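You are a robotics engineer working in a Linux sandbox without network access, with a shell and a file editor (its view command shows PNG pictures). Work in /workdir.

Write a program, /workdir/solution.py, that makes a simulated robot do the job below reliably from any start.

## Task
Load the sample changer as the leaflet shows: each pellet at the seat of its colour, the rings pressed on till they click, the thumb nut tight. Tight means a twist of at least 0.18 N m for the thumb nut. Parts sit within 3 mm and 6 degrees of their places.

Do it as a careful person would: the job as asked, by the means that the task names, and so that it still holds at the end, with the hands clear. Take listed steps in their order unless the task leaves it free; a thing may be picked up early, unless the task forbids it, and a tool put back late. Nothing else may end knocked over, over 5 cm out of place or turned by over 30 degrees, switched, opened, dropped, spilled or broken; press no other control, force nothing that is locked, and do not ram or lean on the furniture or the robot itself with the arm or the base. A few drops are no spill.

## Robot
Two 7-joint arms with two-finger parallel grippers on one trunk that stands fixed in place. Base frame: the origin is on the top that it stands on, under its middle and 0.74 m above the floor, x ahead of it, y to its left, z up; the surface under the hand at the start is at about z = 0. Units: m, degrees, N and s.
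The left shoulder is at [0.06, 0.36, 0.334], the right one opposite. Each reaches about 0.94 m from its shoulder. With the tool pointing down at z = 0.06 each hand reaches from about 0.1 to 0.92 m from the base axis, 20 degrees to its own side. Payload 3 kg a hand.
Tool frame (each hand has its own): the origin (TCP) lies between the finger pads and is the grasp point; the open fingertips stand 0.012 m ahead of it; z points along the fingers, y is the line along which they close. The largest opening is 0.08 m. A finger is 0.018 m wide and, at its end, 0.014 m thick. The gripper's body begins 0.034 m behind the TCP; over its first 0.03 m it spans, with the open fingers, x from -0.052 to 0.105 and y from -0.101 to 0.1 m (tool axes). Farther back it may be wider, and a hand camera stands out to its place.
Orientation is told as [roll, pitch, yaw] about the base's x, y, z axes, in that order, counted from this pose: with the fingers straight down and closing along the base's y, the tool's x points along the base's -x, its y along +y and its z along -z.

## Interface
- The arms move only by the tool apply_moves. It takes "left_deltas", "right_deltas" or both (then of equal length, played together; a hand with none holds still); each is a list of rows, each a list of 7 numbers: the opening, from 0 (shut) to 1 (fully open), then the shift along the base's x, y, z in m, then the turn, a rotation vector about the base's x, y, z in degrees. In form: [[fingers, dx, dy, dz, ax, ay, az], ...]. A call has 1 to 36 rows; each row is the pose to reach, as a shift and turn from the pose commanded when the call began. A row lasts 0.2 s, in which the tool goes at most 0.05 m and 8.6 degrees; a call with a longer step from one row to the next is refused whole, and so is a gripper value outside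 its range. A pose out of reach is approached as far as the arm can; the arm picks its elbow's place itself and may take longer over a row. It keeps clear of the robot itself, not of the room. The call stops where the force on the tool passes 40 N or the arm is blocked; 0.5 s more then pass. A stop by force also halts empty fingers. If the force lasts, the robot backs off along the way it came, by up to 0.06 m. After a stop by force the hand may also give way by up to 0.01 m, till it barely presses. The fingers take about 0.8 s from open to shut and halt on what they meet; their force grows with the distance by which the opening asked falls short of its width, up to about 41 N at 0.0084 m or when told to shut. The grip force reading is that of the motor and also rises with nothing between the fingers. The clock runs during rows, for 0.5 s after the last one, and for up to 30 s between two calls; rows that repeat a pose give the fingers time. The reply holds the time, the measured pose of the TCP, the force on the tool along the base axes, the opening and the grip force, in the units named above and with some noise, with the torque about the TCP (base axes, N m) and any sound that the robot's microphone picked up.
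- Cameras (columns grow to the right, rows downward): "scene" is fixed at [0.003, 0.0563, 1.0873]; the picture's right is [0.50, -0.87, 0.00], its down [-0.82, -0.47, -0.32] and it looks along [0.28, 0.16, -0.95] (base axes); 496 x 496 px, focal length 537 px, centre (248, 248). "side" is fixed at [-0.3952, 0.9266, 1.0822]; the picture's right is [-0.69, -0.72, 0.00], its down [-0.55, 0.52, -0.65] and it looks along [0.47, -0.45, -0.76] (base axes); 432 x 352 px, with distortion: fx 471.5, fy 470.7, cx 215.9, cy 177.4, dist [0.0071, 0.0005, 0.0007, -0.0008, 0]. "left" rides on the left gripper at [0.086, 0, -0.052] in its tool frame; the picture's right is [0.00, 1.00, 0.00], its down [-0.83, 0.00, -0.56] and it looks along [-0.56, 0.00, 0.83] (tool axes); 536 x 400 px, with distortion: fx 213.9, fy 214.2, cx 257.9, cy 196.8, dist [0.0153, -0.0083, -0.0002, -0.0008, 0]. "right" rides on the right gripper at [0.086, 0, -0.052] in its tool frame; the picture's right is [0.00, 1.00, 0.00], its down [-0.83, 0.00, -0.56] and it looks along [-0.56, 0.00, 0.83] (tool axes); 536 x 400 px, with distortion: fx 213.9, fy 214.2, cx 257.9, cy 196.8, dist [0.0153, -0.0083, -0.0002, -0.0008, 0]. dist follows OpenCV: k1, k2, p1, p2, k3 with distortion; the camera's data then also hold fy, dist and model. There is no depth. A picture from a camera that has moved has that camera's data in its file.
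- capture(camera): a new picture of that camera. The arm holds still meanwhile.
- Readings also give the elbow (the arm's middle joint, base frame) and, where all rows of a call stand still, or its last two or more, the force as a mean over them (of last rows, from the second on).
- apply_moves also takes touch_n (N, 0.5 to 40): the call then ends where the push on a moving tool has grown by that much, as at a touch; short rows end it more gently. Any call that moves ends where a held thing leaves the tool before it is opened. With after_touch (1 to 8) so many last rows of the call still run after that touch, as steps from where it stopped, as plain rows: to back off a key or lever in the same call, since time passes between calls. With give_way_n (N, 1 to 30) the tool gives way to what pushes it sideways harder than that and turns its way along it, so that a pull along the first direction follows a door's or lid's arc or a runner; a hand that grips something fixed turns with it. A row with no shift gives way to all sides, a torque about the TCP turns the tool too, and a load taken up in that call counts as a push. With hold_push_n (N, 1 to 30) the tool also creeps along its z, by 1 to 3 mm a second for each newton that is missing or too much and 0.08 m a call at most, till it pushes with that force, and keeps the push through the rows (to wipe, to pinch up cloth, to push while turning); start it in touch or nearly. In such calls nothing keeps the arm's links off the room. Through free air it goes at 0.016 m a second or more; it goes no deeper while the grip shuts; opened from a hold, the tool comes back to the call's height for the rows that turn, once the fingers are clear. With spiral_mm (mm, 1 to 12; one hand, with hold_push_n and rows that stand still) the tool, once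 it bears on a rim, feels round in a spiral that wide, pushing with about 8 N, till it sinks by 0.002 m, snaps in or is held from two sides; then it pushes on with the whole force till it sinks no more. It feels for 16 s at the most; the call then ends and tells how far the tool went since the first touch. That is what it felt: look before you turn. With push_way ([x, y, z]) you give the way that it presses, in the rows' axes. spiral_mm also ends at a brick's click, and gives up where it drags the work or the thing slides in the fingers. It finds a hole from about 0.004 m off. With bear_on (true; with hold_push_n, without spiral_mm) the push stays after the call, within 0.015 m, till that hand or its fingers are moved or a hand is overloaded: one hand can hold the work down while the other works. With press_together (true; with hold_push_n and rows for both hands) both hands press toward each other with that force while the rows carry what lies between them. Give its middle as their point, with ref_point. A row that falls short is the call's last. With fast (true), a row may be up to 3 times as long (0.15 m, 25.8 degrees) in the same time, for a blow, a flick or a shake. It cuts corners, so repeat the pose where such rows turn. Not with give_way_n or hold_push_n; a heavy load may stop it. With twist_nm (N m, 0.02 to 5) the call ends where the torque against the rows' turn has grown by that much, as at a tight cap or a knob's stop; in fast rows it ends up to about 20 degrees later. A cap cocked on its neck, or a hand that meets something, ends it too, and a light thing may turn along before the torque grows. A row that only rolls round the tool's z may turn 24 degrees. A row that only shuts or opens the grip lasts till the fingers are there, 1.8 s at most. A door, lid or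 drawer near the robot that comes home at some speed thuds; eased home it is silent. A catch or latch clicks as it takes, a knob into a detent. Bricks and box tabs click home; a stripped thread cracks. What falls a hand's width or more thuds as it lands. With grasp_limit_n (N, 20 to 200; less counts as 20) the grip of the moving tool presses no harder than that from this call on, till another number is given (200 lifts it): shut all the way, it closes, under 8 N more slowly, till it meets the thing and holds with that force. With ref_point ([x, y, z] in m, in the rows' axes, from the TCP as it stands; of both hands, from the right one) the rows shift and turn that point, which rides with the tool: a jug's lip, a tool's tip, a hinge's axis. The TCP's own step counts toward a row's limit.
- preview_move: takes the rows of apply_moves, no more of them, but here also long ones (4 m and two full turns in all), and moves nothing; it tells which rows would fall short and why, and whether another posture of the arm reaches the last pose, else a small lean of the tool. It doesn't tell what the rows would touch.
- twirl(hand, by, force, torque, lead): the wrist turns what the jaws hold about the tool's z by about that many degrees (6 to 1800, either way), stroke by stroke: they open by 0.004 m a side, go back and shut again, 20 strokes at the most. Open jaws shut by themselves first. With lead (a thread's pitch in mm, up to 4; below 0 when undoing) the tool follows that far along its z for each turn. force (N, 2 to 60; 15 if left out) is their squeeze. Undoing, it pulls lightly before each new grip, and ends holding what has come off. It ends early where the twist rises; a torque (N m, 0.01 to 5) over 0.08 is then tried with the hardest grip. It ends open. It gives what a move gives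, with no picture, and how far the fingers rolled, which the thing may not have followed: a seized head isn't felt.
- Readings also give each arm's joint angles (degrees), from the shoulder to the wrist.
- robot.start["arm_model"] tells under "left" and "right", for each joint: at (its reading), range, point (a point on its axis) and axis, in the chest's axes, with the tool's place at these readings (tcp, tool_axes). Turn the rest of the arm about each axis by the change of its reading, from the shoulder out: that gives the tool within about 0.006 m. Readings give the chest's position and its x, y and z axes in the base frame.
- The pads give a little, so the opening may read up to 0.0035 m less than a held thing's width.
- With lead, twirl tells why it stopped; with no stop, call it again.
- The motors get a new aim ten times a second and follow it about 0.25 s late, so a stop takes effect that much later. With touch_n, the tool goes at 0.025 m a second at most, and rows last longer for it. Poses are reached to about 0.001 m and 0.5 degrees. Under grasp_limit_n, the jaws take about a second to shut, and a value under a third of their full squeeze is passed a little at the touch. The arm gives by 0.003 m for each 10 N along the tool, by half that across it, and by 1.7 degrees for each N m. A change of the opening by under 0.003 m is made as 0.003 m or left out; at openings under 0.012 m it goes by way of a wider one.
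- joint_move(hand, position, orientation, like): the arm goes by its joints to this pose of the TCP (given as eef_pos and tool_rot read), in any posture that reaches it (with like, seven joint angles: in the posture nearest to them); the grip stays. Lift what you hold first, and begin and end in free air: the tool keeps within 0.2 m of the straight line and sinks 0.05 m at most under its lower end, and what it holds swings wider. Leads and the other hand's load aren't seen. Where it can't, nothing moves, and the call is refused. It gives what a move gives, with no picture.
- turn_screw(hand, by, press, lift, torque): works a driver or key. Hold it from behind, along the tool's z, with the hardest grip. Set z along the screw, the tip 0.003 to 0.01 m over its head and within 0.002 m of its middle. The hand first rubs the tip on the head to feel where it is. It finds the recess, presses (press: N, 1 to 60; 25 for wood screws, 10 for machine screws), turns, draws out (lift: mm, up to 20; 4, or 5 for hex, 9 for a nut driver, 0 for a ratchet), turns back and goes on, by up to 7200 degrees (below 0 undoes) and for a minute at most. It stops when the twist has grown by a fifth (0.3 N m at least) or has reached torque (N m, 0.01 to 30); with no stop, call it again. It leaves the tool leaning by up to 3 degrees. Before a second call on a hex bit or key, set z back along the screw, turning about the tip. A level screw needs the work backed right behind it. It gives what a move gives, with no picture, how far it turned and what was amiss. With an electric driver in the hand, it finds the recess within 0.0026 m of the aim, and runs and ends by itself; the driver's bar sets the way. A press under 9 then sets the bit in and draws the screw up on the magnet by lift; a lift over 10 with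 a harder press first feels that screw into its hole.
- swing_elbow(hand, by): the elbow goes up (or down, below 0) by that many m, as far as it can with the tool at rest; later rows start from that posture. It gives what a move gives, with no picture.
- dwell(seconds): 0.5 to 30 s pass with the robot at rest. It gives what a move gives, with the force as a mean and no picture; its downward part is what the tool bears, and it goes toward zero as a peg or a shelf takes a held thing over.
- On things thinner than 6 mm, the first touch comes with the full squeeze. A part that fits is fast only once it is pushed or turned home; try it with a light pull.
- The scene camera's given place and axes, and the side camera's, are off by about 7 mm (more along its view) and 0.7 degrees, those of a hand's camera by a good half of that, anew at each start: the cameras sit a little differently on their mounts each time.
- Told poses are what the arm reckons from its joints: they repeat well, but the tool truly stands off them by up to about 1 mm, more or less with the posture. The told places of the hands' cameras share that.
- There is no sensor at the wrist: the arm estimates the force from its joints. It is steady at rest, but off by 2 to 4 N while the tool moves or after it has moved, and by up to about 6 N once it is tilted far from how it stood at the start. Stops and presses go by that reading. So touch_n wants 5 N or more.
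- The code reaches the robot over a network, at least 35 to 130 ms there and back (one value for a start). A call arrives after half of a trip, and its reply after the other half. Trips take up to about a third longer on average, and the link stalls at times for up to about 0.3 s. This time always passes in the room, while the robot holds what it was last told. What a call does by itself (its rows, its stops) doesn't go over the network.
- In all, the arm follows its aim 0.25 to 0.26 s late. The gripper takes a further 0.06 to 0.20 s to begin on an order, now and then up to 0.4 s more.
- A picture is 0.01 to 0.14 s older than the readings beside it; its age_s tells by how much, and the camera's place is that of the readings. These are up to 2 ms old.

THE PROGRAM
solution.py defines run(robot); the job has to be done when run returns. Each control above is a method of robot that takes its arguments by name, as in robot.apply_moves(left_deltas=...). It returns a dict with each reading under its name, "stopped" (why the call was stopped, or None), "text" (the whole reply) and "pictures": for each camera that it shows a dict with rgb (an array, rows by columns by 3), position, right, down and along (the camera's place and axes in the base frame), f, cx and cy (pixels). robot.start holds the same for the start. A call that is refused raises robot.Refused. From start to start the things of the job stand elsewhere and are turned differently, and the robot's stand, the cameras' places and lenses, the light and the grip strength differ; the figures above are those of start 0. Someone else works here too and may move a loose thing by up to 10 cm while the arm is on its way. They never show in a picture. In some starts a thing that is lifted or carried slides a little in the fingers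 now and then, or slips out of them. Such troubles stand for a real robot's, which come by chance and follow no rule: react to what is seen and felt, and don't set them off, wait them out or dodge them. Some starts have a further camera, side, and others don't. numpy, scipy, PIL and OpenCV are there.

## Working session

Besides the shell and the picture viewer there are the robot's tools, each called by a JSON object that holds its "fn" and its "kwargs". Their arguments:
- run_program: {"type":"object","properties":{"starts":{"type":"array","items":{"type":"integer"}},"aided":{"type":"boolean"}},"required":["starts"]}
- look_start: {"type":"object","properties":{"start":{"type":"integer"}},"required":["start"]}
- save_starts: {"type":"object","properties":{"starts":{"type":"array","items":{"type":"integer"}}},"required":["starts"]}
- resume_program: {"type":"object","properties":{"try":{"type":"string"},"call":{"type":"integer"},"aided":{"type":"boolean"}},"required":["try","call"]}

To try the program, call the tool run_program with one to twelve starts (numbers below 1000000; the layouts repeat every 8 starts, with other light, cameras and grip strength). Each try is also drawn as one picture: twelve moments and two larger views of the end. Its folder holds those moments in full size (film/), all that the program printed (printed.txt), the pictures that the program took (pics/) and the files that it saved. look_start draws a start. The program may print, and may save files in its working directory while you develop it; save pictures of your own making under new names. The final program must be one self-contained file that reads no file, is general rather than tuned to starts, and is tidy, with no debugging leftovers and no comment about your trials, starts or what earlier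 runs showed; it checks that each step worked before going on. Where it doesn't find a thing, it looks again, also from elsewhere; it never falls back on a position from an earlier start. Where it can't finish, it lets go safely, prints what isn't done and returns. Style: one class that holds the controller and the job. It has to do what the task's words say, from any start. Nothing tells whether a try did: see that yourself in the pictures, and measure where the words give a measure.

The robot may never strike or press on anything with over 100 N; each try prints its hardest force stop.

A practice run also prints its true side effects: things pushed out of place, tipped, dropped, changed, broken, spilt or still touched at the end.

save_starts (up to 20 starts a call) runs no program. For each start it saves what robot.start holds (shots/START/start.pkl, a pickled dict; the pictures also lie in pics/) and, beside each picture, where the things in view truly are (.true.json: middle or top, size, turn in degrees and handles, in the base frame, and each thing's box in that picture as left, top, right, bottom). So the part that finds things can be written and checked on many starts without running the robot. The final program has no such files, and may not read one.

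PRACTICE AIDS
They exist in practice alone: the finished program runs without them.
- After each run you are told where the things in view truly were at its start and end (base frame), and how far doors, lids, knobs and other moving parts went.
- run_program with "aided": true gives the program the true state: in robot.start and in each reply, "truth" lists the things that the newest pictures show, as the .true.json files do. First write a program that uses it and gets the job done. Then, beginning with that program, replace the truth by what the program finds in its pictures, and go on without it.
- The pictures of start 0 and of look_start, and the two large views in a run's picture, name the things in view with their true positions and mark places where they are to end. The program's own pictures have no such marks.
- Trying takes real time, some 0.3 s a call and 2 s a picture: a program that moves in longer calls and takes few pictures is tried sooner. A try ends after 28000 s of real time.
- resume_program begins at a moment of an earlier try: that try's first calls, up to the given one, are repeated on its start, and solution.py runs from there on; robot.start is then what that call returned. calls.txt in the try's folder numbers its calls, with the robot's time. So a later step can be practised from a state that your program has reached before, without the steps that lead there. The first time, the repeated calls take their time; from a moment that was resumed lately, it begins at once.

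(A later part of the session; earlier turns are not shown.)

{"fn": "run_program", "kwargs": {"starts": [312,313,314,315,316,317,318,319,320,321,323,326]}}

```text
start 312: the program ran to its end; ended at 1207 s after 570 calls; force stops 0; side effects: none; picture: runs/039_start312/film.png
truly, at the start (base frame, m): sample changer middle [0.237, 0.25, 0.046], turned -103.0 degrees; sample cup middle [0.214, 0.411, 0.01], turned -94.0 degrees; blue pellet middle [0.403, 0.387, 0.012], turned -91.0 degrees; sample cup middle [0.136, 0.476, 0.01], turned -80.0 degrees; red pellet middle [0.397, 0.558, 0.012], turned -91.0 degrees; sample cup middle [0.295, 0.576, 0.01], turned -92.0 degrees; green pellet middle [0.395, 0.33, 0.012], turned -91.0 degrees; sample cup middle [0.336, 0.642, 0.01], turned -117.0 degrees; yellow pellet middle [0.405, 0.501, 0.012], turned -91.0 degrees; sample cup middle [0.243, 0.707, 0.01], turned -108.0 degrees; purple pellet middle [0.396, 0.444, 0.012], turned -91.0 degrees; white spacer middle [0.415, 0.15, 0.017], turned -102.0 degrees; dust cover middle [0.425, -0.055, 0.009], turned -74.0 degrees; snap ring middle [0.088, 0.202, 0.008], turned 167.0 degrees; snap ring middle [0.26, -0.012, 0.008], turned -179.0 degrees; snap ring middle [0.085, 0.046, 0.008], turned 169.0 degrees
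truly, at the end (base frame, m): sample changer middle [0.237, 0.25, 0.046], turned -103.0 degrees; sample cup middle [0.206, 0.198, 0.04], turned -146.0 degrees; blue pellet middle [0.178, 0.264, 0.052], turned 20.0 degrees; sample cup middle [0.178, 0.264, 0.04], turned 152.0 degrees; red pellet middle [0.206, 0.198, 0.052], turned -55.0 degrees; sample cup middle [0.294, 0.273, 0.04], turned -158.0 degrees; green pellet middle [0.276, 0.203, 0.052], turned -97.0 degrees; sample cup middle [0.232, 0.31, 0.04], turned -135.0 degrees; yellow pellet middle [0.294, 0.273, 0.052], turned 40.0 degrees; sample cup middle [0.277, 0.203, 0.04], turned 24.0 degrees; purple pellet middle [0.232, 0.31, 0.052], turned 150.0 degrees; white spacer middle [0.237, 0.25, 0.047], turned -35.0 degrees; dust cover middle [0.237, 0.25, 0.073], turned -33.0 degrees; snap ring middle [0.178, 0.264, 0.052], turned -123.0 degrees; snap ring middle [0.206, 0.198, 0.052], turned -177.0 degrees; snap ring middle [0.232, 0.31, 0.052], turned -159.0 degrees
Setback: the cup isn't where it was seen.
The sample changer is loaded and the thumb nut is tight.
calls 570 real 1435 cpu 171

start 313: the program ran to its end; ended at 1226 s after 612 calls; force stops 1, the hardest at 40 N; side effects: none; picture: runs/039_start313/film.png
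truly, at the start (base frame, m): sample changer middle [0.3, -0.263, 0.046], turned -59.0 degrees; sample cup middle [0.135, -0.211, 0.01], turned -50.0 degrees; blue pellet middle [0.262, 0.008, 0.012], turned -43.0 degrees; sample cup middle [0.136, -0.039, 0.01], turned -31.0 degrees; red pellet middle [0.131, 0.118, 0.012], turned -43.0 degrees; sample cup middle [0.076, -0.122, 0.01], turned -68.0 degrees; green pellet middle [0.298, -0.037, 0.012], turned -43.0 degrees; sample cup middle [0.024, -0.193, 0.01], turned -48.0 degrees; yellow pellet middle [0.178, 0.085, 0.012], turned -43.0 degrees; sample cup middle [-0.055, -0.071, 0.01], turned -56.0 degrees; purple pellet middle [0.214, 0.04, 0.012], turned -43.0 degrees; white spacer middle [0.457, -0.324, 0.017], turned -50.0 degrees; dust cover middle [0.601, -0.368, 0.009], turned -36.0 degrees; snap ring middle [0.332, -0.446, 0.008], turned -132.0 degrees; snap ring middle [0.433, -0.453, 0.008], turned -155.0 degrees; snap ring middle [0.467, -0.554, 0.008], turned -157.0 degrees
truly, at the end (base frame, m): sample changer middle [0.3, -0.263, 0.046], turned -59.0 degrees; sample cup middle [0.248, -0.295, 0.04], turned -45.0 degrees; blue pellet middle [0.248, -0.295, 0.052], turned -165.0 degrees; sample cup middle [0.324, -0.208, 0.04], turned 118.0 degrees; red pellet middle [0.313, -0.323, 0.052], turned 45.0 degrees; sample cup middle [0.313, -0.322, 0.04], turned -42.0 degrees; green pellet middle [0.361, -0.269, 0.052], turned -35.0 degrees; sample cup middle [0.254, -0.223, 0.04], turned -8.0 degrees; yellow pellet middle [0.324, -0.208, 0.052], turned -176.0 degrees; purple pellet middle [0.253, -0.224, 0.052], turned -53.0 degrees; white spacer middle [0.3, -0.264, 0.047], turned -73.0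 degrees; dust cover middle [0.3, -0.264, 0.073], turned -160.0 degrees; snap ring middle [0.324, -0.208, 0.052], turned -66.0 degrees; snap ring middle [0.361, -0.269, 0.052], turned 174.0 degrees; snap ring middle [0.254, -0.223, 0.052], turned -99.0 degrees; snap ring middle [0.313, -0.322, 0.052], turned -81.0 degrees
Setback: the ring didn't go home.
The sample changer is loaded and the thumb nut is tight.
calls 612 real 1440 cpu 152

start 314: the program ran to its end; ended at 1086 s after 559 calls; force stops 1, the hardest at 40 N; side effects: none; picture: runs/039_start314/film.png
truly, at the start (base frame, m): sample changer middle [0.345, 0.223, 0.046], turned -144.0 degrees; sample cup middle [0.279, 0.385, 0.01], turned -133.0 degrees; blue pellet middle [0.555, 0.409, 0.012], turned -142.0 degrees; sample cup middle [0.351, 0.442, 0.01], turned -100.0 degrees; red pellet middle [0.685, 0.52, 0.012], turned -142.0 degrees; sample cup middle [0.458, 0.541, 0.01], turned -124.0 degrees; green pellet middle [0.505, 0.38, 0.012], turned -142.0 degrees; sample cup middle [0.469, 0.46, 0.01], turned -114.0 degrees; yellow pellet middle [0.645, 0.479, 0.012], turned -142.0 degrees; sample cup middle [0.548, 0.665, 0.01], turned -141.0 degrees; purple pellet middle [0.595, 0.45, 0.012], turned -142.0 degrees; white spacer middle [0.283, 0.095, 0.017], turned -148.0 degrees; dust cover middle [0.176, -0.028, 0.009], turned -135.0 degrees; snap ring middle [0.148, 0.212, 0.008], turned 163.0 degrees; snap ring middle [0.228, 0.133, 0.008], turned 149.0 degrees; snap ring middle [0.096, 0.124, 0.008], turned 114.0 degrees
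truly, at the end (base frame, m): sample changer middle [0.345, 0.223, 0.046], turned -144.0 degrees; sample cup middle [0.309, 0.273, 0.04], turned -131.0 degrees; blue pellet middle [0.31, 0.273, 0.052], turned -13.0 degrees; sample cup middle [0.344, 0.162, 0.04], turned -169.0 degrees; red pellet middle [0.286, 0.205, 0.052], turned -24.0 degrees; sample cup middle [0.402, 0.205, 0.04], turned -179.0 degrees; green pellet middle [0.344, 0.162, 0.052], turned 177.0 degrees; sample cup middle [0.287, 0.205, 0.04], turned 122.0 degrees; yellow pellet middle [0.402, 0.204, 0.052], turned 148.0 degrees; purple pellet middle [0.38, 0.272, 0.052], turned -178.0 degrees; white spacer middle [0.344, 0.223, 0.047], turned -148.0 degrees; dust cover middle [0.344, 0.224, 0.073], turned -142.0 degrees; snap ring middle [0.309, 0.273, 0.052], turned 117.0 degrees; snap ring middle [0.287, 0.205, 0.052], turned 158.0 degrees; snap ring middle [0.344, 0.162, 0.052], turned 96.0 degrees; snap ring middle [0.38, 0.273, 0.052], turned 49.0 degrees
Setback: the cup isn't where it was seen.
The sample changer is loaded and the thumb nut is tight.
calls 559 real 1314 cpu 123

start 315: the simulator could not run this start; take another

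start 316: the program ran to its end; ended at 1133 s after 555 calls; force stops 0; side effects: none; picture: runs/039_start316/film.png
truly, at the start (base frame, m): sample changer middle [0.348, 0.238, 0.046], turned -139.0 degrees; sample cup middle [0.324, 0.447, 0.01], turned -103.0 degrees; blue pellet middle [0.55, 0.386, 0.012], turned -129.0 degrees; sample cup middle [0.435, 0.411, 0.01], turned -136.0 degrees; red pellet middle [0.652, 0.523, 0.012], turned -129.0 degrees; sample cup middle [0.418, 0.55, 0.01], turned -113.0 degrees; green pellet middle [0.508, 0.346, 0.012], turned -129.0 degrees; sample cup middle [0.5, 0.589, 0.01], turned -120.0 degrees; yellow pellet middle [0.622, 0.474, 0.012], turned -129.0 degrees; sample cup middle [0.604, 0.604, 0.01], turned -123.0 degrees; purple pellet middle [0.58, 0.435, 0.012], turned -129.0 degrees; white spacer middle [0.264, 0.087, 0.017], turned -128.0 degrees; dust cover middle [0.18, -0.031, 0.009], turned -138.0 degrees; snap ring middle [0.134, 0.221, 0.008], turned 154.0 degrees; snap ring middle [0.228, 0.156, 0.008], turned 127.0 degrees; snap ring middle [0.042, 0.201, 0.008], turned 149.0 degrees
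truly, at the end (base frame, m): sample changer middle [0.348, 0.239, 0.046], turned -139.0 degrees; sample cup middle [0.308, 0.285, 0.04], turned -130.0 degrees; blue pellet middle [0.308, 0.285, 0.052], turned 4.0 degrees; sample cup middle [0.353, 0.178, 0.04], turned 179.0 degrees; red pellet middle [0.292, 0.215, 0.052], turned -9.0 degrees; sample cup middle [0.292, 0.215, 0.04], turned -13.0 degrees; green pellet middle [0.353, 0.179, 0.052], turned -161.0 degrees; sample cup middle [0.38, 0.291, 0.04], turned -136.0 degrees; yellow pellet middle [0.407, 0.225, 0.052], turned 178.0 degrees; sample cup middle [0.407, 0.225, 0.04], turned -178.0 degrees; purple pellet middle [0.379, 0.291, 0.052], turned -63.0 degrees; white spacer middle [0.349, 0.239, 0.047], turned -129.0 degrees; dust cover middle [0.348, 0.239, 0.073], turned -143.0 degrees; snap ring middle [0.308, 0.285, 0.052], turned 127.0 degrees; snap ring middle [0.292, 0.215, 0.052], turned 124.0 degrees; snap ring middle [0.407, 0.225, 0.052], turned -144.0 degrees
The sample changer is loaded and the thumb nut is tight.
calls 555 real 1337 cpu 141

start 317: the program ran to its end; ended at 1143 s after 565 calls; force stops 0; side effects: none; picture: runs/039_start317/film.png
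truly, at the start (base frame, m): sample changer middle [0.335, -0.251, 0.046], turned -47.0 degrees; sample cup middle [0.149, -0.243, 0.01], turned -61.0 degrees; blue pellet middle [0.206, 0.034, 0.012], turned -27.0 degrees; sample cup middle [0.099, -0.168, 0.01], turned -22.0 degrees; red pellet middle [0.05, 0.105, 0.012], turned -27.0 degrees; sample cup middle [0.088, -0.058, 0.01], turned -13.0 degrees; green pellet middle [0.254, 0.001, 0.012], turned -27.0 degrees; sample cup middle [-0.014, -0.136, 0.01], turned -18.0 degrees; yellow pellet middle [0.105, 0.086, 0.012], turned -27.0 degrees; sample cup middle [-0.072, -0.08, 0.01], turned -75.0 degrees; purple pellet middle [0.152, 0.053, 0.012], turned -27.0 degrees; white spacer middle [0.524, -0.278, 0.017], turned -67.0 degrees; dust cover middle [0.61, -0.383, 0.009], turned -43.0 degrees; snap ring middle [0.463, -0.342, 0.008], turned -148.0 degrees; snap ring middle [0.323, -0.455, 0.008], turned -109.0 degrees; snap ring middle [0.426, -0.489, 0.008], turned -123.0 degrees
truly, at the end (base frame, m): sample changer middle [0.335, -0.251, 0.046], turned -47.0 degrees; sample cup middle [0.282, -0.221, 0.04], turned -41.0 degrees; blue pellet middle [0.29, -0.291, 0.052], turned -18.0 degrees; sample cup middle [0.395, -0.244, 0.04], turned -134.0 degrees; red pellet middle [0.36, -0.306, 0.052], turned 92.0 degrees; sample cup middle [0.36, -0.306, 0.04], turned 67.0 degrees; green pellet middle [0.396, -0.244, 0.052], turned -27.0 degrees; sample cup middle [0.29, -0.291, 0.04], turned -67.0 degrees; yellow pellet middle [0.347, -0.191, 0.052], turned 139.0 degrees; sample cup middle [0.347, -0.191, 0.04], turned 75.0 degrees; purple pellet middle [0.282, -0.22, 0.052], turned 1.0 degrees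; white spacer middle [0.335, -0.251, 0.047], turned -79.0 degrees; dust cover middle [0.335, -0.25, 0.073], turned -65.0 degrees; snap ring middle [0.347, -0.191, 0.052], turned 158.0 degrees; snap ring middle [0.29, -0.291, 0.052], turned -89.0 degrees; snap ring middle [0.282, -0.221, 0.052], turned 20.0 degrees
The sample changer is loaded and the thumb nut is tight.
calls 565 real 1328 cpu 156

start 318: the program ran to its end; ended at 1208 s after 632 calls; force stops 0; side effects: none; picture: runs/039_start318/film.png
truly, at the start (base frame, m): sample changer middle [0.296, 0.249, 0.046], turned -131.0 degrees; sample cup middle [0.464, 0.345, 0.01], turned -169.0 degrees; blue pellet middle [0.533, 0.243, 0.012], turned -135.0 degrees; sample cup middle [0.388, 0.384, 0.01], turned -155.0 degrees; red pellet middle [0.647, 0.37, 0.012], turned -135.0 degrees; sample cup middle [0.315, 0.51, 0.01], turned -135.0 degrees; green pellet middle [0.487, 0.208, 0.012], turned -135.0 degrees; sample cup middle [0.409, 0.556, 0.01], turned -150.0 degrees; yellow pellet middle [0.613, 0.324, 0.012], turned -135.0 degrees; sample cup middle [0.503, 0.668, 0.01], turned -112.0 degrees; purple pellet middle [0.567, 0.289, 0.012], turned -135.0 degrees; white spacer middle [0.214, 0.13, 0.017], turned -130.0 degrees; dust cover middle [0.238, -0.098, 0.009], turned -111.0 degrees; snap ring middle [0.182, 0.334, 0.008], turned 119.0 degrees; snap ring middle [0.113, 0.196, 0.008], turned 161.0 degrees; snap ring middle [0.123, 0.099, 0.008], turned 165.0 degrees
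truly, at the end (base frame, m): sample changer middle [0.302, 0.246, 0.046], turned -128.0 degrees; sample cup middle [0.322, 0.304, 0.04], turned 43.0 degrees; blue pellet middle [0.254, 0.283, 0.052], turned -89.0 degrees; sample cup middle [0.251, 0.212, 0.04], turned -173.0 degrees; red pellet middle [0.251, 0.212, 0.052], turned -40.0 degrees; sample cup middle [0.254, 0.283, 0.04], turned -161.0 degrees; green pellet middle [0.319, 0.189, 0.052], turned -119.0 degrees; sample cup middle [0.319, 0.189, 0.04], turned -173.0 degrees; yellow pellet middle [0.362, 0.245, 0.052], turned -104.0 degrees; sample cup middle [0.362, 0.245, 0.04], turned -83.0 degrees; purple pellet middle [0.322, 0.304, 0.052], turned 43.0 degrees; white spacer middle [0.302, 0.247, 0.047], turned -133.0 degrees; dust cover middle [0.302, 0.247, 0.073], turned -98.0 degrees; snap ring middle [0.251, 0.212, 0.052], turned 144.0 degrees; snap ring middle [0.254, 0.283, 0.052], turned 154.0 degrees; snap ring middle [0.322, 0.304, 0.052], turned -159.0 degrees
The sample changer is loaded and the thumb nut is tight.
calls 632 real 1427 cpu 184

start 319: the program ran to its end; ended at 1072 s after 547 calls; force stops 0; side effects: none; picture: runs/039_start319/film.png
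truly, at the start (base frame, m): sample changer middle [0.348, 0.199, 0.046], turned -141.0 degrees; sample cup middle [0.255, 0.374, 0.01], turned -160.0 degrees; blue pellet middle [0.513, 0.342, 0.012], turned -151.0 degrees; sample cup middle [0.41, 0.447, 0.01], turned -167.0 degrees; red pellet middle [0.658, 0.433, 0.012], turned -151.0 degrees; sample cup middle [0.362, 0.541, 0.01], turned -122.0 degrees; green pellet middle [0.46, 0.321, 0.012], turned -151.0 degrees; sample cup middle [0.531, 0.533, 0.01], turned -110.0 degrees; yellow pellet middle [0.613, 0.398, 0.012], turned -151.0 degrees; sample cup middle [0.598, 0.591, 0.01], turned -100.0 degrees; purple pellet middle [0.559, 0.377, 0.012], turned -151.0 degrees; white spacer middle [0.218, 0.14, 0.017], turned -150.0 degrees; dust cover middle [0.268, -0.038, 0.009], turned -135.0 degrees; snap ring middle [0.148, 0.251, 0.008], turned 173.0 degrees; snap ring middle [0.16, 0.105, 0.008], turned 113.0 degrees; snap ring middle [0.128, 0.007, 0.008], turned 143.0 degrees
truly, at the end (base frame, m): sample changer middle [0.348, 0.199, 0.046], turned -141.0 degrees; sample cup middle [0.31, 0.246, 0.04], turned -158.0 degrees; blue pellet middle [0.31, 0.246, 0.052], turned 176.0 degrees; sample cup middle [0.35, 0.138, 0.04], turned 147.0 degrees; red pellet middle [0.291, 0.178, 0.052], turned 70.0 degrees; sample cup middle [0.291, 0.177, 0.04], turned -140.0 degrees; green pellet middle [0.351, 0.138, 0.052], turned 61.0 degrees; sample cup middle [0.381, 0.25, 0.04], turned -136.0 degrees; yellow pellet middle [0.406, 0.183, 0.052], turned 178.0 degrees; sample cup middle [0.406, 0.183, 0.04], turned -173.0 degrees; purple pellet middle [0.381, 0.25, 0.052], turned -129.0 degrees; white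 spacer middle [0.348, 0.2, 0.047], turned -159.0 degrees; dust cover middle [0.348, 0.199, 0.073], turned -130.0 degrees; snap ring middle [0.406, 0.183, 0.052], turned 154.0 degrees; snap ring middle [0.31, 0.246, 0.052], turned 107.0 degrees; snap ring middle [0.35, 0.138, 0.052], turned 76.0 degrees
Setback: the ring isn't where it was seen.
The sample changer is loaded and the thumb nut is tight.
calls 547 real 1321 cpu 146

start 320: the program ran to its end; ended at 1479 s after 694 calls; force stops 0; side effects: none; picture: runs/039_start320/film.png
truly, at the start (base frame, m): sample changer middle [0.237, 0.25, 0.046], turned -103.0 degrees; sample cup middle [0.214, 0.411, 0.01], turned -94.0 degrees; blue pellet middle [0.404, 0.387, 0.012], turned -91.0 degrees; sample cup middle [0.136, 0.476, 0.01], turned -80.0 degrees; red pellet middle [0.397, 0.558, 0.012], turned -91.0 degrees; sample cup middle [0.295, 0.576, 0.01], turned -92.0 degrees; green pellet middle [0.395, 0.33, 0.012], turned -91.0 degrees; sample cup middle [0.336, 0.642, 0.01], turned -117.0 degrees; yellow pellet middle [0.405, 0.501, 0.012], turned -91.0 degrees; sample cup middle [0.243, 0.707, 0.01], turned -108.0 degrees; purple pellet middle [0.396, 0.444, 0.012], turned -91.0 degrees; white spacer middle [0.416, 0.149, 0.017], turned -103.0 degrees; dust cover middle [0.425, -0.055, 0.009], turned -74.0 degrees; snap ring middle [0.088, 0.202, 0.008], turned 167.0 degrees; snap ring middle [0.26, -0.012, 0.008], turned -179.0 degrees; snap ring middle [0.085, 0.046, 0.008], turned 169.0 degrees
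truly, at the end (base frame, m): sample changer middle [0.237, 0.25, 0.046], turned -103.0 degrees; sample cup middle [0.206, 0.198, 0.04], turned -156.0 degrees; blue pellet middle [0.178, 0.264, 0.052], turned 30.0 degrees; sample cup middle [0.178, 0.264, 0.04], turned 152.0 degrees; red pellet middle [0.206, 0.197, 0.052], turned -142.0 degrees; green pellet middle [0.276, 0.203, 0.052], turned -86.0 degrees; sample cup middle [0.232, 0.31, 0.04], turned -138.0 degrees; yellow pellet middle [0.294, 0.274, 0.052], turned 138.0 degrees; sample cup middle [0.293, 0.274, 0.04], turned -62.0 degrees; purple pellet middle [0.233, 0.31, 0.052], turned 48.0 degrees; dust cover middle [0.237, 0.25, 0.073], turned -66.0 degrees; snap ring middle [0.178, 0.264, 0.052], turned -122.0 degrees; snap ring middle [0.232, 0.31, 0.052], turned -144.0 degrees; snap ring middle [0.293, 0.274, 0.052], turned -151.0 degrees; snap ring middle [0.277, 0.203, 0.052], turned -180.0 degrees; snap ring middle [0.206, 0.198, 0.052], turned 71.0 degrees
Setback: the pellet slipped out of the fingers.
Setback: the ring isn't where it was seen.
Setback: the cover slipped out of the fingers.
The sample changer is loaded and the thumb nut is tight.
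calls 694 real 1752 cpu 287

start 321: the program ran to its end; ended at 1170 s after 603 calls; force stops 0; side effects: none; picture: runs/039_start321/film.png
truly, at the start (base frame, m): sample changer middle [0.3, -0.263, 0.046], turned -59.0 degrees; sample cup middle [0.135, -0.211, 0.01], turned -50.0 degrees; blue pellet middle [0.262, 0.008, 0.012], turned -43.0 degrees; sample cup middle [0.136, -0.039, 0.01], turned -31.0 degrees; red pellet middle [0.131, 0.118, 0.012], turned -43.0 degrees; sample cup middle [0.076, -0.122, 0.01], turned -68.0 degrees; green pellet middle [0.298, -0.037, 0.012], turned -43.0 degrees; sample cup middle [0.024, -0.193, 0.01], turned -48.0 degrees; yellow pellet middle [0.178, 0.085, 0.012], turned -43.0 degrees; sample cup middle [-0.055, -0.071, 0.01], turned -56.0 degrees; purple pellet middle [0.214, 0.04, 0.012], turned -43.0 degrees; white spacer middle [0.457, -0.324, 0.017], turned -50.0 degrees; dust cover middle [0.601, -0.368, 0.009], turned -36.0 degrees; snap ring middle [0.332, -0.446, 0.008], turned -132.0 degrees; snap ring middle [0.433, -0.453, 0.008], turned -155.0 degrees; snap ring middle [0.467, -0.554, 0.008], turned -157.0 degrees
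truly, at the end (base frame, m): sample changer middle [0.3, -0.263, 0.046], turned -59.0 degrees; sample cup middle [0.314, -0.322, 0.04], turned -36.0 degrees; blue pellet middle [0.248, -0.294, 0.052], turned -163.0 degrees; sample cup middle [0.324, -0.207, 0.04], turned 119.0 degrees; red pellet middle [0.314, -0.323, 0.052], turned 96.0 degrees; sample cup middle [0.254, -0.223, 0.04], turned -26.0 degrees; green pellet middle [0.36, -0.27, 0.052], turned -39.0 degrees; sample cup middle [0.248, -0.295, 0.04], turned -49.0 degrees; yellow pellet middle [0.325, -0.207, 0.052], turned 172.0 degrees; sample cup middle [0.361, -0.269, 0.04], turned 123.0 degrees; purple pellet middle [0.255, -0.223, 0.052], turned -50.0 degrees; white spacer middle [0.3, -0.264, 0.047], turned -60.0 degrees; dust cover middle [0.3, -0.263, 0.073], turned -158.0 degrees; snap ring middle [0.248, -0.295, 0.052], turned -73.0 degrees; snap ring middle [0.314, -0.322, 0.052], turned 169.0 degrees; snap ring middle [0.324, -0.207, 0.052], turned 31.0 degrees
The sample changer is loaded and the thumb nut is tight.
calls 603 real 1379 cpu 146

start 323: the program ran to its end; ended at 1346 s after 667 calls; force stops 0; side effects: none; picture: runs/039_start323/film.png
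truly, at the start (base frame, m): sample changer middle [0.348, 0.215, 0.046], turned -120.0 degrees; sample cup middle [0.28, 0.397, 0.01], turned -170.0 degrees; blue pellet middle [0.537, 0.409, 0.012], turned -142.0 degrees; sample cup middle [0.368, 0.418, 0.01], turned -110.0 degrees; red pellet middle [0.667, 0.52, 0.012], turned -142.0 degrees; sample cup middle [0.427, 0.513, 0.01], turned -105.0 degrees; green pellet middle [0.487, 0.38, 0.012], turned -142.0 degrees; sample cup middle [0.479, 0.578, 0.01], turned -146.0 degrees; yellow pellet middle [0.627, 0.478, 0.012], turned -142.0 degrees; sample cup middle [0.557, 0.664, 0.01], turned -112.0 degrees; purple pellet middle [0.577, 0.45, 0.012], turned -142.0 degrees; white spacer middle [0.301, 0.054, 0.017], turned -119.0 degrees; dust cover middle [0.244, -0.068, 0.009], turned -134.0 degrees; snap ring middle [0.202, 0.324, 0.008], turned 155.0 degrees; snap ring middle [0.186, 0.132, 0.008], turned 100.0 degrees; snap ring middle [0.008, 0.15, 0.008], turned 147.0 degrees
truly, at the end (base frame, m): sample changer middle [0.348, 0.215, 0.046], turned -120.0 degrees; sample cup middle [0.294, 0.245, 0.04], turned -166.0 degrees; blue pellet middle [0.294, 0.245, 0.052], turned -15.0 degrees; sample cup middle [0.373, 0.159, 0.04], turned -178.0 degrees; red pellet middle [0.303, 0.174, 0.052], turned -150.0 degrees; sample cup middle [0.408, 0.222, 0.04], turned -160.0 degrees; green pellet middle [0.373, 0.16, 0.052], turned 63.0 degrees; sample cup middle [0.303, 0.175, 0.04], turned 174.0 degrees; yellow pellet middle [0.408, 0.221, 0.052], turned 174.0 degrees; sample cup middle [0.361, 0.275, 0.04], turned -99.0 degrees; purple pellet middle [0.361, 0.275, 0.052], turned -169.0 degrees; white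 spacer middle [0.348, 0.216, 0.047], turned -116.0 degrees; dust cover middle [0.348, 0.215, 0.073], turned 8.0 degrees; snap ring middle [0.294, 0.245, 0.052], turned -136.0 degrees; snap ring middle [0.373, 0.159, 0.052], turned 84.0 degrees; snap ring middle [0.361, 0.275, 0.052], turned 86.0 degrees
Setback: the cup isn't where it was seen.
The sample changer is loaded and the thumb nut is tight.
calls 667 real 1599 cpu 162

start 326: the program ran to its end; ended at 1186 s after 628 calls; force stops 0; side effects: none; picture: runs/039_start326/film.png
truly, at the start (base frame, m): sample changer middle [0.296, 0.249, 0.046], turned -131.0 degrees; sample cup middle [0.464, 0.345, 0.01], turned -169.0 degrees; blue pellet middle [0.533, 0.243, 0.012], turned -135.0 degrees; sample cup middle [0.388, 0.384, 0.01], turned -155.0 degrees; red pellet middle [0.647, 0.37, 0.012], turned -135.0 degrees; sample cup middle [0.315, 0.51, 0.01], turned -135.0 degrees; green pellet middle [0.487, 0.208, 0.012], turned -135.0 degrees; sample cup middle [0.409, 0.556, 0.01], turned -150.0 degrees; yellow pellet middle [0.613, 0.324, 0.012], turned -135.0 degrees; sample cup middle [0.503, 0.668, 0.01], turned -112.0 degrees; purple pellet middle [0.567, 0.289, 0.012], turned -135.0 degrees; white spacer middle [0.214, 0.13, 0.017], turned -130.0 degrees; dust cover middle [0.238, -0.098, 0.009], turned -111.0 degrees; snap ring middle [0.182, 0.334, 0.008], turned 119.0 degrees; snap ring middle [0.113, 0.196, 0.008], turned 161.0 degrees; snap ring middle [0.123, 0.099, 0.008], turned 165.0 degrees
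truly, at the end (base frame, m): sample changer middle [0.303, 0.245, 0.046], turned -129.0 degrees; sample cup middle [0.324, 0.302, 0.04], turned -19.0 degrees; blue pellet middle [0.256, 0.283, 0.052], turned -114.0 degrees; sample cup middle [0.319, 0.187, 0.04], turned 164.0 degrees; red pellet middle [0.253, 0.212, 0.052], turned -173.0 degrees; sample cup middle [0.255, 0.283, 0.04], turned 127.0 degrees; green pellet middle [0.318, 0.187, 0.052], turned -133.0 degrees; sample cup middle [0.252, 0.212, 0.04], turned -113.0 degrees; yellow pellet middle [0.363, 0.243, 0.052], turned -97.0 degrees; sample cup middle [0.363, 0.243, 0.04], turned 8.0 degrees; purple pellet middle [0.324, 0.302, 0.052], turned 48.0 degrees; white spacer middle [0.303, 0.246, 0.047], turned -134.0 degrees; dust cover middle [0.302, 0.246, 0.073], turned -99.0 degrees; snap ring middle [0.324, 0.302, 0.052], turned 9.0 degrees; snap ring middle [0.255, 0.283, 0.052], turned 168.0 degrees; snap ring middle [0.252, 0.212, 0.052], turned 151.0 degrees
The sample changer is loaded and the thumb nut is tight.
calls 628 real 1469 cpu 187
```

```bash
cd /workdir; for d in runs/038_* runs/039_*; do [ -f $d/log.txt ] && echo "$d snaps=$(grep -c "snap" $d/log.txt) thud=$(grep -c thud $d/log.txt) crack=$(grep -c crack $d/log.txt) twist=$(grep 'twirl' $d/log.txt | tail -1 | sed -E "s/.*'torque': ([0-9.]{4}).*STOP (.{0,75}).*/\1 \2/") refused=$(grep -c REFUSED $d/log.txt)"; done; for s in 313 314; do grep -n -B9 -A9 'passed 40\|40 N\|over 40' runs/039_start$s/log.txt | grep -v fit_ | cut -c1-230 | head -24; echo; done
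```

```text
runs/038_start300 snaps=5 thud=0 crack=0 twist=0.23 the twist at the wrist rose to the torque asked for {'fingers rolled': 2.0, refused=1
runs/038_start301 snaps=5 thud=0 crack=0 twist=   #601 t1170 r25.2 twirl l  {'by': 30, 'force': 15, 'torque': 0.3, 'lead': 1.25} -> [ 336.1 -250.6   98. ] [  0.    0.5 160.3] F[-0.1  0.5  0.2] w0.0449 STOP the twist at the wrist rose to the torque asked for {'fingers rolled': 0.0, 'strokes': 2} refused=1
runs/038_start302 snaps=5 thud=0 crack=0 twist=0.24 the twist at the wrist rose to the torque asked for {'fingers rolled': 1.0, refused=2
runs/038_start303 snaps=5 thud=0 crack=0 twist=   #576 t1184 r25.3 twirl r  {'by': 30, 'force': 15, 'torque': 0.3, 'lead': 1.25} -> [348.7 199.3  98.8] [ 0.   0.2 24.5] F[ 0.6  1.4 -1.2] w0.0450 STOP the twist at the wrist rose to the torque asked for {'fingers rolled': 1.0, 'strokes': 2} refused=0
runs/038_start304 snaps=5 thud=0 crack=0 twist=0.22 the twist at the wrist rose to the torque asked for {'fingers rolled': 0.0, refused=1
runs/038_start305 snaps=5 thud=0 crack=0 twist=   #573 t1082 r24.7 twirl l  {'by': 30, 'force': 15, 'torque': 0.3, 'lead': 1.25} -> [ 300.  -262.9   97.8] [ -0.1   0.5 121.4] F[ 0.7 -0.4 -2.1] w0.0448 STOP the twist at the wrist rose to the torque asked for {'fingers rolled': 1.0, 'strokes': 2} refused=1
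runs/038_start306 snaps=5 thud=0 crack=0 twist=0.25 the twist at the wrist rose to the torque asked for {'fingers rolled': 1.0, refused=3
runs/038_start307 snaps=5 thud=0 crack=0 twist=0.28 the twist at the wrist rose to the torque asked for {'fingers rolled': 1.0, refused=0
runs/038_start308 snaps=5 thud=0 crack=0 twist=0.29 the twist at the wrist rose to the torque asked for {'fingers rolled': 1.0, refused=2
runs/038_start309 snaps=5 thud=0 crack=0 twist=   #583 t1134 r23.9 twirl l  {'by': 30, 'force': 15, 'torque': 0.3, 'lead': 1.25} -> [ 335.4 -250.2   96.8] [  0.    0.4 126. ] F[ 0.4 -0.3  0.9] w0.0448 STOP the twist at the wrist rose to the torque asked for {'fingers rolled': 0.0, 'strokes': 2} refused=0
runs/038_start310 snaps=5 thud=0 crack=0 twist=   #790 t1595 r31.9 twirl r  {'by': 30, 'force': 15, 'torque': 0.3, 'lead': 1.25} -> [304.3 244.3  98.2] [  0.    0.3 -12.6] F[-2.6  2.8 -0.2] w0.0458 STOP the twist at the wrist rose to the torque asked for {'fingers rolled': 18.0, 'strokes': 2} refused=0
runs/038_start311 snaps=5 thud=0 crack=0 twist=0.29 the twist at the wrist rose to the torque asked for {'fingers rolled': 1.0, refused=1
runs/039_start312 snaps=5 thud=0 crack=0 twist=   #565 t1201 r15.6 twirl r  {'by': 30, 'force': 15, 'torque': 0.3, 'lead': 1.25} -> [237.4 249.9  97.6] [ 0.   0.5 -3.2] F[0.  0.5 2.3] w0.0448 STOP the twist at the wrist rose to the torque asked for {'fingers rolled': 0.0, 'strokes': 2} refused=2
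runs/039_start313 snaps=5 thud=0 crack=0 twist=0.27 the twist at the wrist rose to the torque asked for {'stops so far': '1, th refused=2
runs/039_start314 snaps=5 thud=0 crack=0 twist=0.23 the twist at the wrist rose to the torque asked for {'stops so far': '1, th refused=3
runs/039_start316 snaps=5 thud=0 crack=0 twist=0.24 the twist at the wrist rose to the torque asked for {'fingers rolled': 1.0, refused=1
runs/039_start317 snaps=5 thud=0 crack=0 twist=0.23 the twist at the wrist rose to the torque asked for {'fingers rolled': 1.0, refused=1
runs/039_start318 snaps=5 thud=0 crack=0 twist=0.22 the twist at the wrist rose to the torque asked for {'fingers rolled': 0.0, refused=0
runs/039_start319 snaps=5 thud=0 crack=0 twist=0.23 the twist at the wrist rose to the torque asked for {'fingers rolled': 0.0, refused=0
runs/039_start320 snaps=5 thud=0 crack=0 twist=   #688 t1471 r15.1 twirl r  {'by': 30, 'force': 15, 'torque': 0.3, 'lead': 1.25} -> [238.2 249.9  97.2] [ 0.   0.4 13.4] F[ 0.9  0.9 -0.2] w0.0450 STOP the twist at the wrist rose to the torque asked for {'fingers rolled': 0.0, 'strokes': 2} refused=1
runs/039_start321 snaps=5 thud=0 crack=0 twist=0.24 the twist at the wrist rose to the torque asked for {'fingers rolled': 1.0, refused=2
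runs/039_start323 snaps=5 thud=0 crack=0 twist=0.26 the twist at the wrist rose to the torque asked for {'fingers rolled': 1.0, refused=0
runs/039_start326 snaps=5 thud=0 crack=0 twist=0.22 the twist at the wrist rose to the torque asked for {'fingers rolled': 2.0, refused=0
652-   #462 t777 r1.8 joint r dq[ 2  0 -2  0  2  0 -1]  -> [ 564.5 -463.9  107.3] [-17.6  17.3 115.1] F[-1.9 -2.3  0.9] w0.0417  
653-   #463 t779 r1.5 joint r dq[-2  0  2  0  1 -1 -1]  -> [ 492.5 -416.9  107.8] [-17.5  15.   98.9] F[-1.6 -1.5  0.1] w0.0417  
654-   #464 t780 r1.5 joint r dq[-2  0  2  0 -2  0  1]  -> [ 387.7 -361.6  105.2] [-11.4  13.2  84.7] F[-0.1 -2.4  0.6] w0.0412  
655-   #465 t782 r1.6 joint r dq[-1  0  1  0  0  0  0]  -> [ 246.6 -295.6  106.9] [ 0.3 15.  69.9] F[-0.8 -1.3  1.6] w0.0412  
656- = measure_grip (view467, {kind=ring colour=black grip=[ 0.0045 -0.     -0.0176 -0.2618] width=0.042 site=2 tries=1 stray=None}) -> ([ 0.0048 -0.     -0.0181 -0.2622], 0.6582) cpu0.1
658-   #468 t785 r1.8 apply r n1 g0.00 d[  0.2   0.4 -22.8] {'touch_n': 8} -> [ 247.2 -294.5   83.9] [-0.3 15.  70.1] F[-0.9 -2.3  2.3] w0.0412  
659-   #469 t786 r1.4 apply r n4 g0.00 d[ -0.1  -0.6 -11.9] {'touch_n': 8} -> [ 247.  -295.8   71.9] [-0.3 14.9 70.1] F[-0.1 -3.1  0.5] w0.0412  
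660-   #470 t789 r3.5 apply r n12 g0.00 d[  0.    0.  -13.7] {'touch_n': 8} -> [ 247.2 -295.9   63.3] [-0.3 15.  70.1] F[ 0.7 -1.1  0.8] w0.0412 STOP stopped in row 11 (right hand): the force on the tool changed by as much as was 
661:   #471 t792 r4.8 apply r n14 g0.00 d[  0.   0. -20.] {'touch_n': 32} -> [ 247.9 -295.1   56.2] [-0.4 14.9 70.1] F[-1.2 -2.5  0.2] w0.0407 STOP stopped in row 13 (right hand): the force on the tool passed its limit at 40 N (th
662:   #472 t793 r1.2 apply r n1 g0.00 d[0. 0. 2.]  -> [ 247.8 -295.5   57.1] [-0.3 14.9 70.1] F[-1.6 -2.8 -1.7] w0.0407  {'stops so far': '1, the hardest at 40 N'}
663:   #473 t794 r1.0 apply r n1 g0.62 d[0. 0. 0.]  -> [ 247.7 -295.3   58.4] [-0.3 14.9 70.6] F[-1.3 -2.1 -0.7] w0.0497  {'stops so far': '1, the hardest at 40 N'}
664:   #474 t796 r0.7 apply r n4 g0.62 d[ 0.   0.  49.7]  -> [ 247.  -295.4  107.5] [-0.4 14.9 70.6] F[-0.3 -1.5  0.1] w0.0497  {'stops so far': '1, the hardest at 40 N'}
669- = inspect (view476, ring) -> [ 0.2469 -0.2956  0.0434] cpu0.0
670-state 476
671- = choose (spacer, (5)) -> (left, {kind=spacer colour=grey foot=[ 0.455  -0.3253  0.    ] score=0.2407 missed=0 error=0.002414}, [ 0.     0.    -0.032  0.   ], 5) cpu0.6
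672-> take (left, {kind=spacer colour=grey foot=[ 0.455  -0.3253  0.    ] score=0.2407 missed=0 error=0.002414}, [ 0.     0.    -0.032  0.   ], 5)
673:   #477 t798 r0.8 apply l n1 g0.45 d[0. 0. 0.]  -> [313.  237.2 456.4] [ 0.1 -0.2 12.9] F[-0.4  0.7  0.4] w0.0343  {'stops so far': '1, the hardest at 40 N'}
674-> make_way (left, arr(2, 7))
675:   #478 t800 r1.0 joint r dq[ 0  0  0  0  1  0 -1]  -> [ 304.7 -315.4  117. ] [-8.7  8.3 59.2] F[-2.3 -2.3 -0.1] w0.0497  {'stops so far': '1, the hardest at 40 N'}
676:   #479 t802 r0.9 joint r dq[-7  0  6  0  2  0 -2]  -> [ 531.4 -342.2  188.6] [-27.2 -21.   65.8] F[-2.8 -0.4  0.6] w0.0497  {'stops so far': '1, the hardest at 40 N'}
677:   #480 t804 r1.0 joint r dq[-14   0  14   0   0   1   0]  -> [ 634.1 -400.4  310.6] [-32.9 -32.3  79.5] F[-1.   0.9  1.4] w0.0497  {'stops so far': '1, the hardest at 40 N'}
678:   #481 t806 r1.0 joint r dq[0 0 0 0 0 0 0]  -> [ 531.2 -352.4  485.6] [ -1.9 -39.6  54.1] F[-1.2  2.2  0.2] w0.0497  {'stops so far': '1, the hardest at 40 N'}
679:   #482 t808 r1.0 joint r dq[0 0 0 0 0 0 0]  -> [ 361.1 -450.   528. ] [ 12.9 -15.   10.9] F[-2.6  2.1  1.8] w0.0497  {'stops so far': '1, the hardest at 40 N'}
680:   #483 t810 r0.8 joint r dq[-21  15   2   3  10 -15 -15]  -> [ 217.8 -630.7  466. ] [  0.    0.  -50.6] F[-2.2  0.   2. ] w0.0497  {'stops so far': '1, the hardest at 40 N'}

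161-   #93 t169 r1.2 joint r dq[0 0 0 0 0 0 0]  -> [287.4 275.9 100.4] [ 0.8  0.5 70.2] F[0.7 0.1 0.6] w0.0480  
162-   #94 t170 r1.6 joint r dq[0 0 0 0 0 0 0]  -> [378.3 140.6 207.5] [-10.8   9.3  77.4] F[-0.1  0.8  0.2] w0.0480  
163-   #95 t172 r1.7 joint r dq[-4  0  4  0  1  0  0]  -> [409.2 -20.1 329.5] [-10.   11.8  77.5] F[ 0.7  0.5 -1.6] w0.0480  
164-   #96 t173 r1.7 joint r dq[0 0 0 0 0 0 0]  -> [ 357.9 -156.7  401.3] [-0.2 -0.1 82.2] F[1.1 1.9 0.7] w0.0480  
165-   #97 t175 r1.8 joint l dq[-4  0  4  0  0  0  0]  -> [401.5 203.9  94. ] [ -0.1  -0.2 -22.6] F[ 1.7 -1.6 -1.6] w0.0392  
166- = measure_grip (view99, {kind=cup colour=grey grip=[-0.0003  0.     -0.0183  0.    ] width=0.04 site=4 tries=1 stray=None}) -> ([-0.0002 -0.0001 -0.0182 -0.0004], 0.6726) cpu0.2
168-   #100 t178 r1.9 apply l n1 g0.00 d[  1.4   0.1 -25.4] {'touch_n': 8} -> [402.9 203.9  68.5] [ -0.1  -0.1 -22.5] F[ 2.   0.5 -1.5] w0.0392  
169-   #101 t180 r1.6 apply l n5 g0.00 d[ -0.    0.1 -12.2] {'touch_n': 8} -> [403.3 203.7  56.3] [ -0.1  -0.2 -22.5] F[1.5 1.2 0.5] w0.0392  
170:   #102 t182 r2.5 apply l n10 g0.00 d[  0.    0.  -11.8] {'touch_n': 8} -> [402.9 204.   48.5] [ -0.1  -0.1 -22.5] F[ 1.1 -2.   0.4] w0.0392 STOP stopped in row 9 (left hand): the force on the tool passed its limit at 40 N (th
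171:   #103 t183 r1.0 apply l n1 g0.60 d[0. 0. 0.]  -> [403.  204.   48.5] [ -0.1  -0.1 -22.5] F[ 1.2 -1.8  2. ] w0.0482  {'stops so far': '1, the hardest at 40 N'}
172:   #104 t184 r1.1 apply l n4 g0.60 d[ 0.   0.  45.1]  -> [402.9 204.2  93.6] [ -0.1  -0.2 -22.5] F[ 2.1 -2.4 -1.1] w0.0482  {'stops so far': '1, the hardest at 40 N'}
177- = inspect (view106, cup) -> [0.4028 0.2038 0.0293] cpu0.0
178-state 106
179- = choose (cup, (0, 2, 3)) -> (left, {kind=cup colour=grey foot=[0.5483 0.6644 0.    ] score=0.1216 missed=0 error=0.003371}, [ 0.      0.     -0.0185  0.    ], 0) cpu1.5
180-> take (left, {kind=cup colour=grey foot=[0.5483 0.6644 0.    ] score=0.1216 missed=0 error=0.003371}, [ 0.      0.     -0.0185  0.    ], 0)
181:   #107 t188 r1.2 apply l n1 g0.67 d[0. 0. 0.]  -> [402.9 204.2  93.4] [ -0.1  -0.1 -22.5] F[ 1.9 -2.5 -1.2] w0.0542  {'stops so far': '1, the hardest at 40 N'}
182:   #108 t190 r1.6 joint l dq[ 0  0  0  0  1  0 -1]  -> [540.8 391.6  88.6] [-0.6  0.  -0.3] F[-0.4 -1.7 -2. ] w0.0542  {'stops so far': '1, the hardest at 40 N'}
183:   #109 t192 r1.5 joint l dq[1 0 0 0 1 0 0]  -> [549.3 663.   73.3] [-0.1 -0.2 21.8] F[ 0.9 -1.1 -1.8] w0.0542  {'stops so far': '1, the hardest at 40 N'}
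184- = take_stock (view111) left {'cup': 4, 'pellet': 5, 'ring': 5, 'spacer': 1, 'cover': 1, 'nut': 1}
188:   #112 t196 r1.8 apply l n1 g0.67 d[ -1.5   2.  -27.1] {'touch_n': 8} -> [547.1 666.6  46.8] [ 0.2  0.2 21.7] F[ 0.6 -2.1  0.6] w0.0542  {'stops so far': '1, the hardest at 40 N'}
189:   #113 t199 r2.2 apply l n10 g0.67 d[  0.6  -1.2 -28.3] {'touch_n': 8} -> [547.5 665.2  18.3] [ 0.2  0.2 21.8] F[ 0.4  0.9 -1.9] w0.0542  {'stops so far': '1, the hardest at 40 N'}
193:   #116 t202 r1.8 apply l n1 g0.00 d[0. 0. 0.]  -> [547.5 665.1  18.5] [ 0.2  0.2 21.8] F[ 0.6  1.  -1.9] w0.0392  {'stops so far': '1, the hardest at 40 N'}
194:   #117 t203 r1.7 apply l n4 g0.00 d[ 0.5 -0.2 54.9]  -> [547.9 664.9  72.8] [ 0.2  0.2 21.7] F[ 0.8 -0.9 -2.9] w0.0392  {'stops so far': '1, the hardest at 40 N'}
195-> place (left)
```

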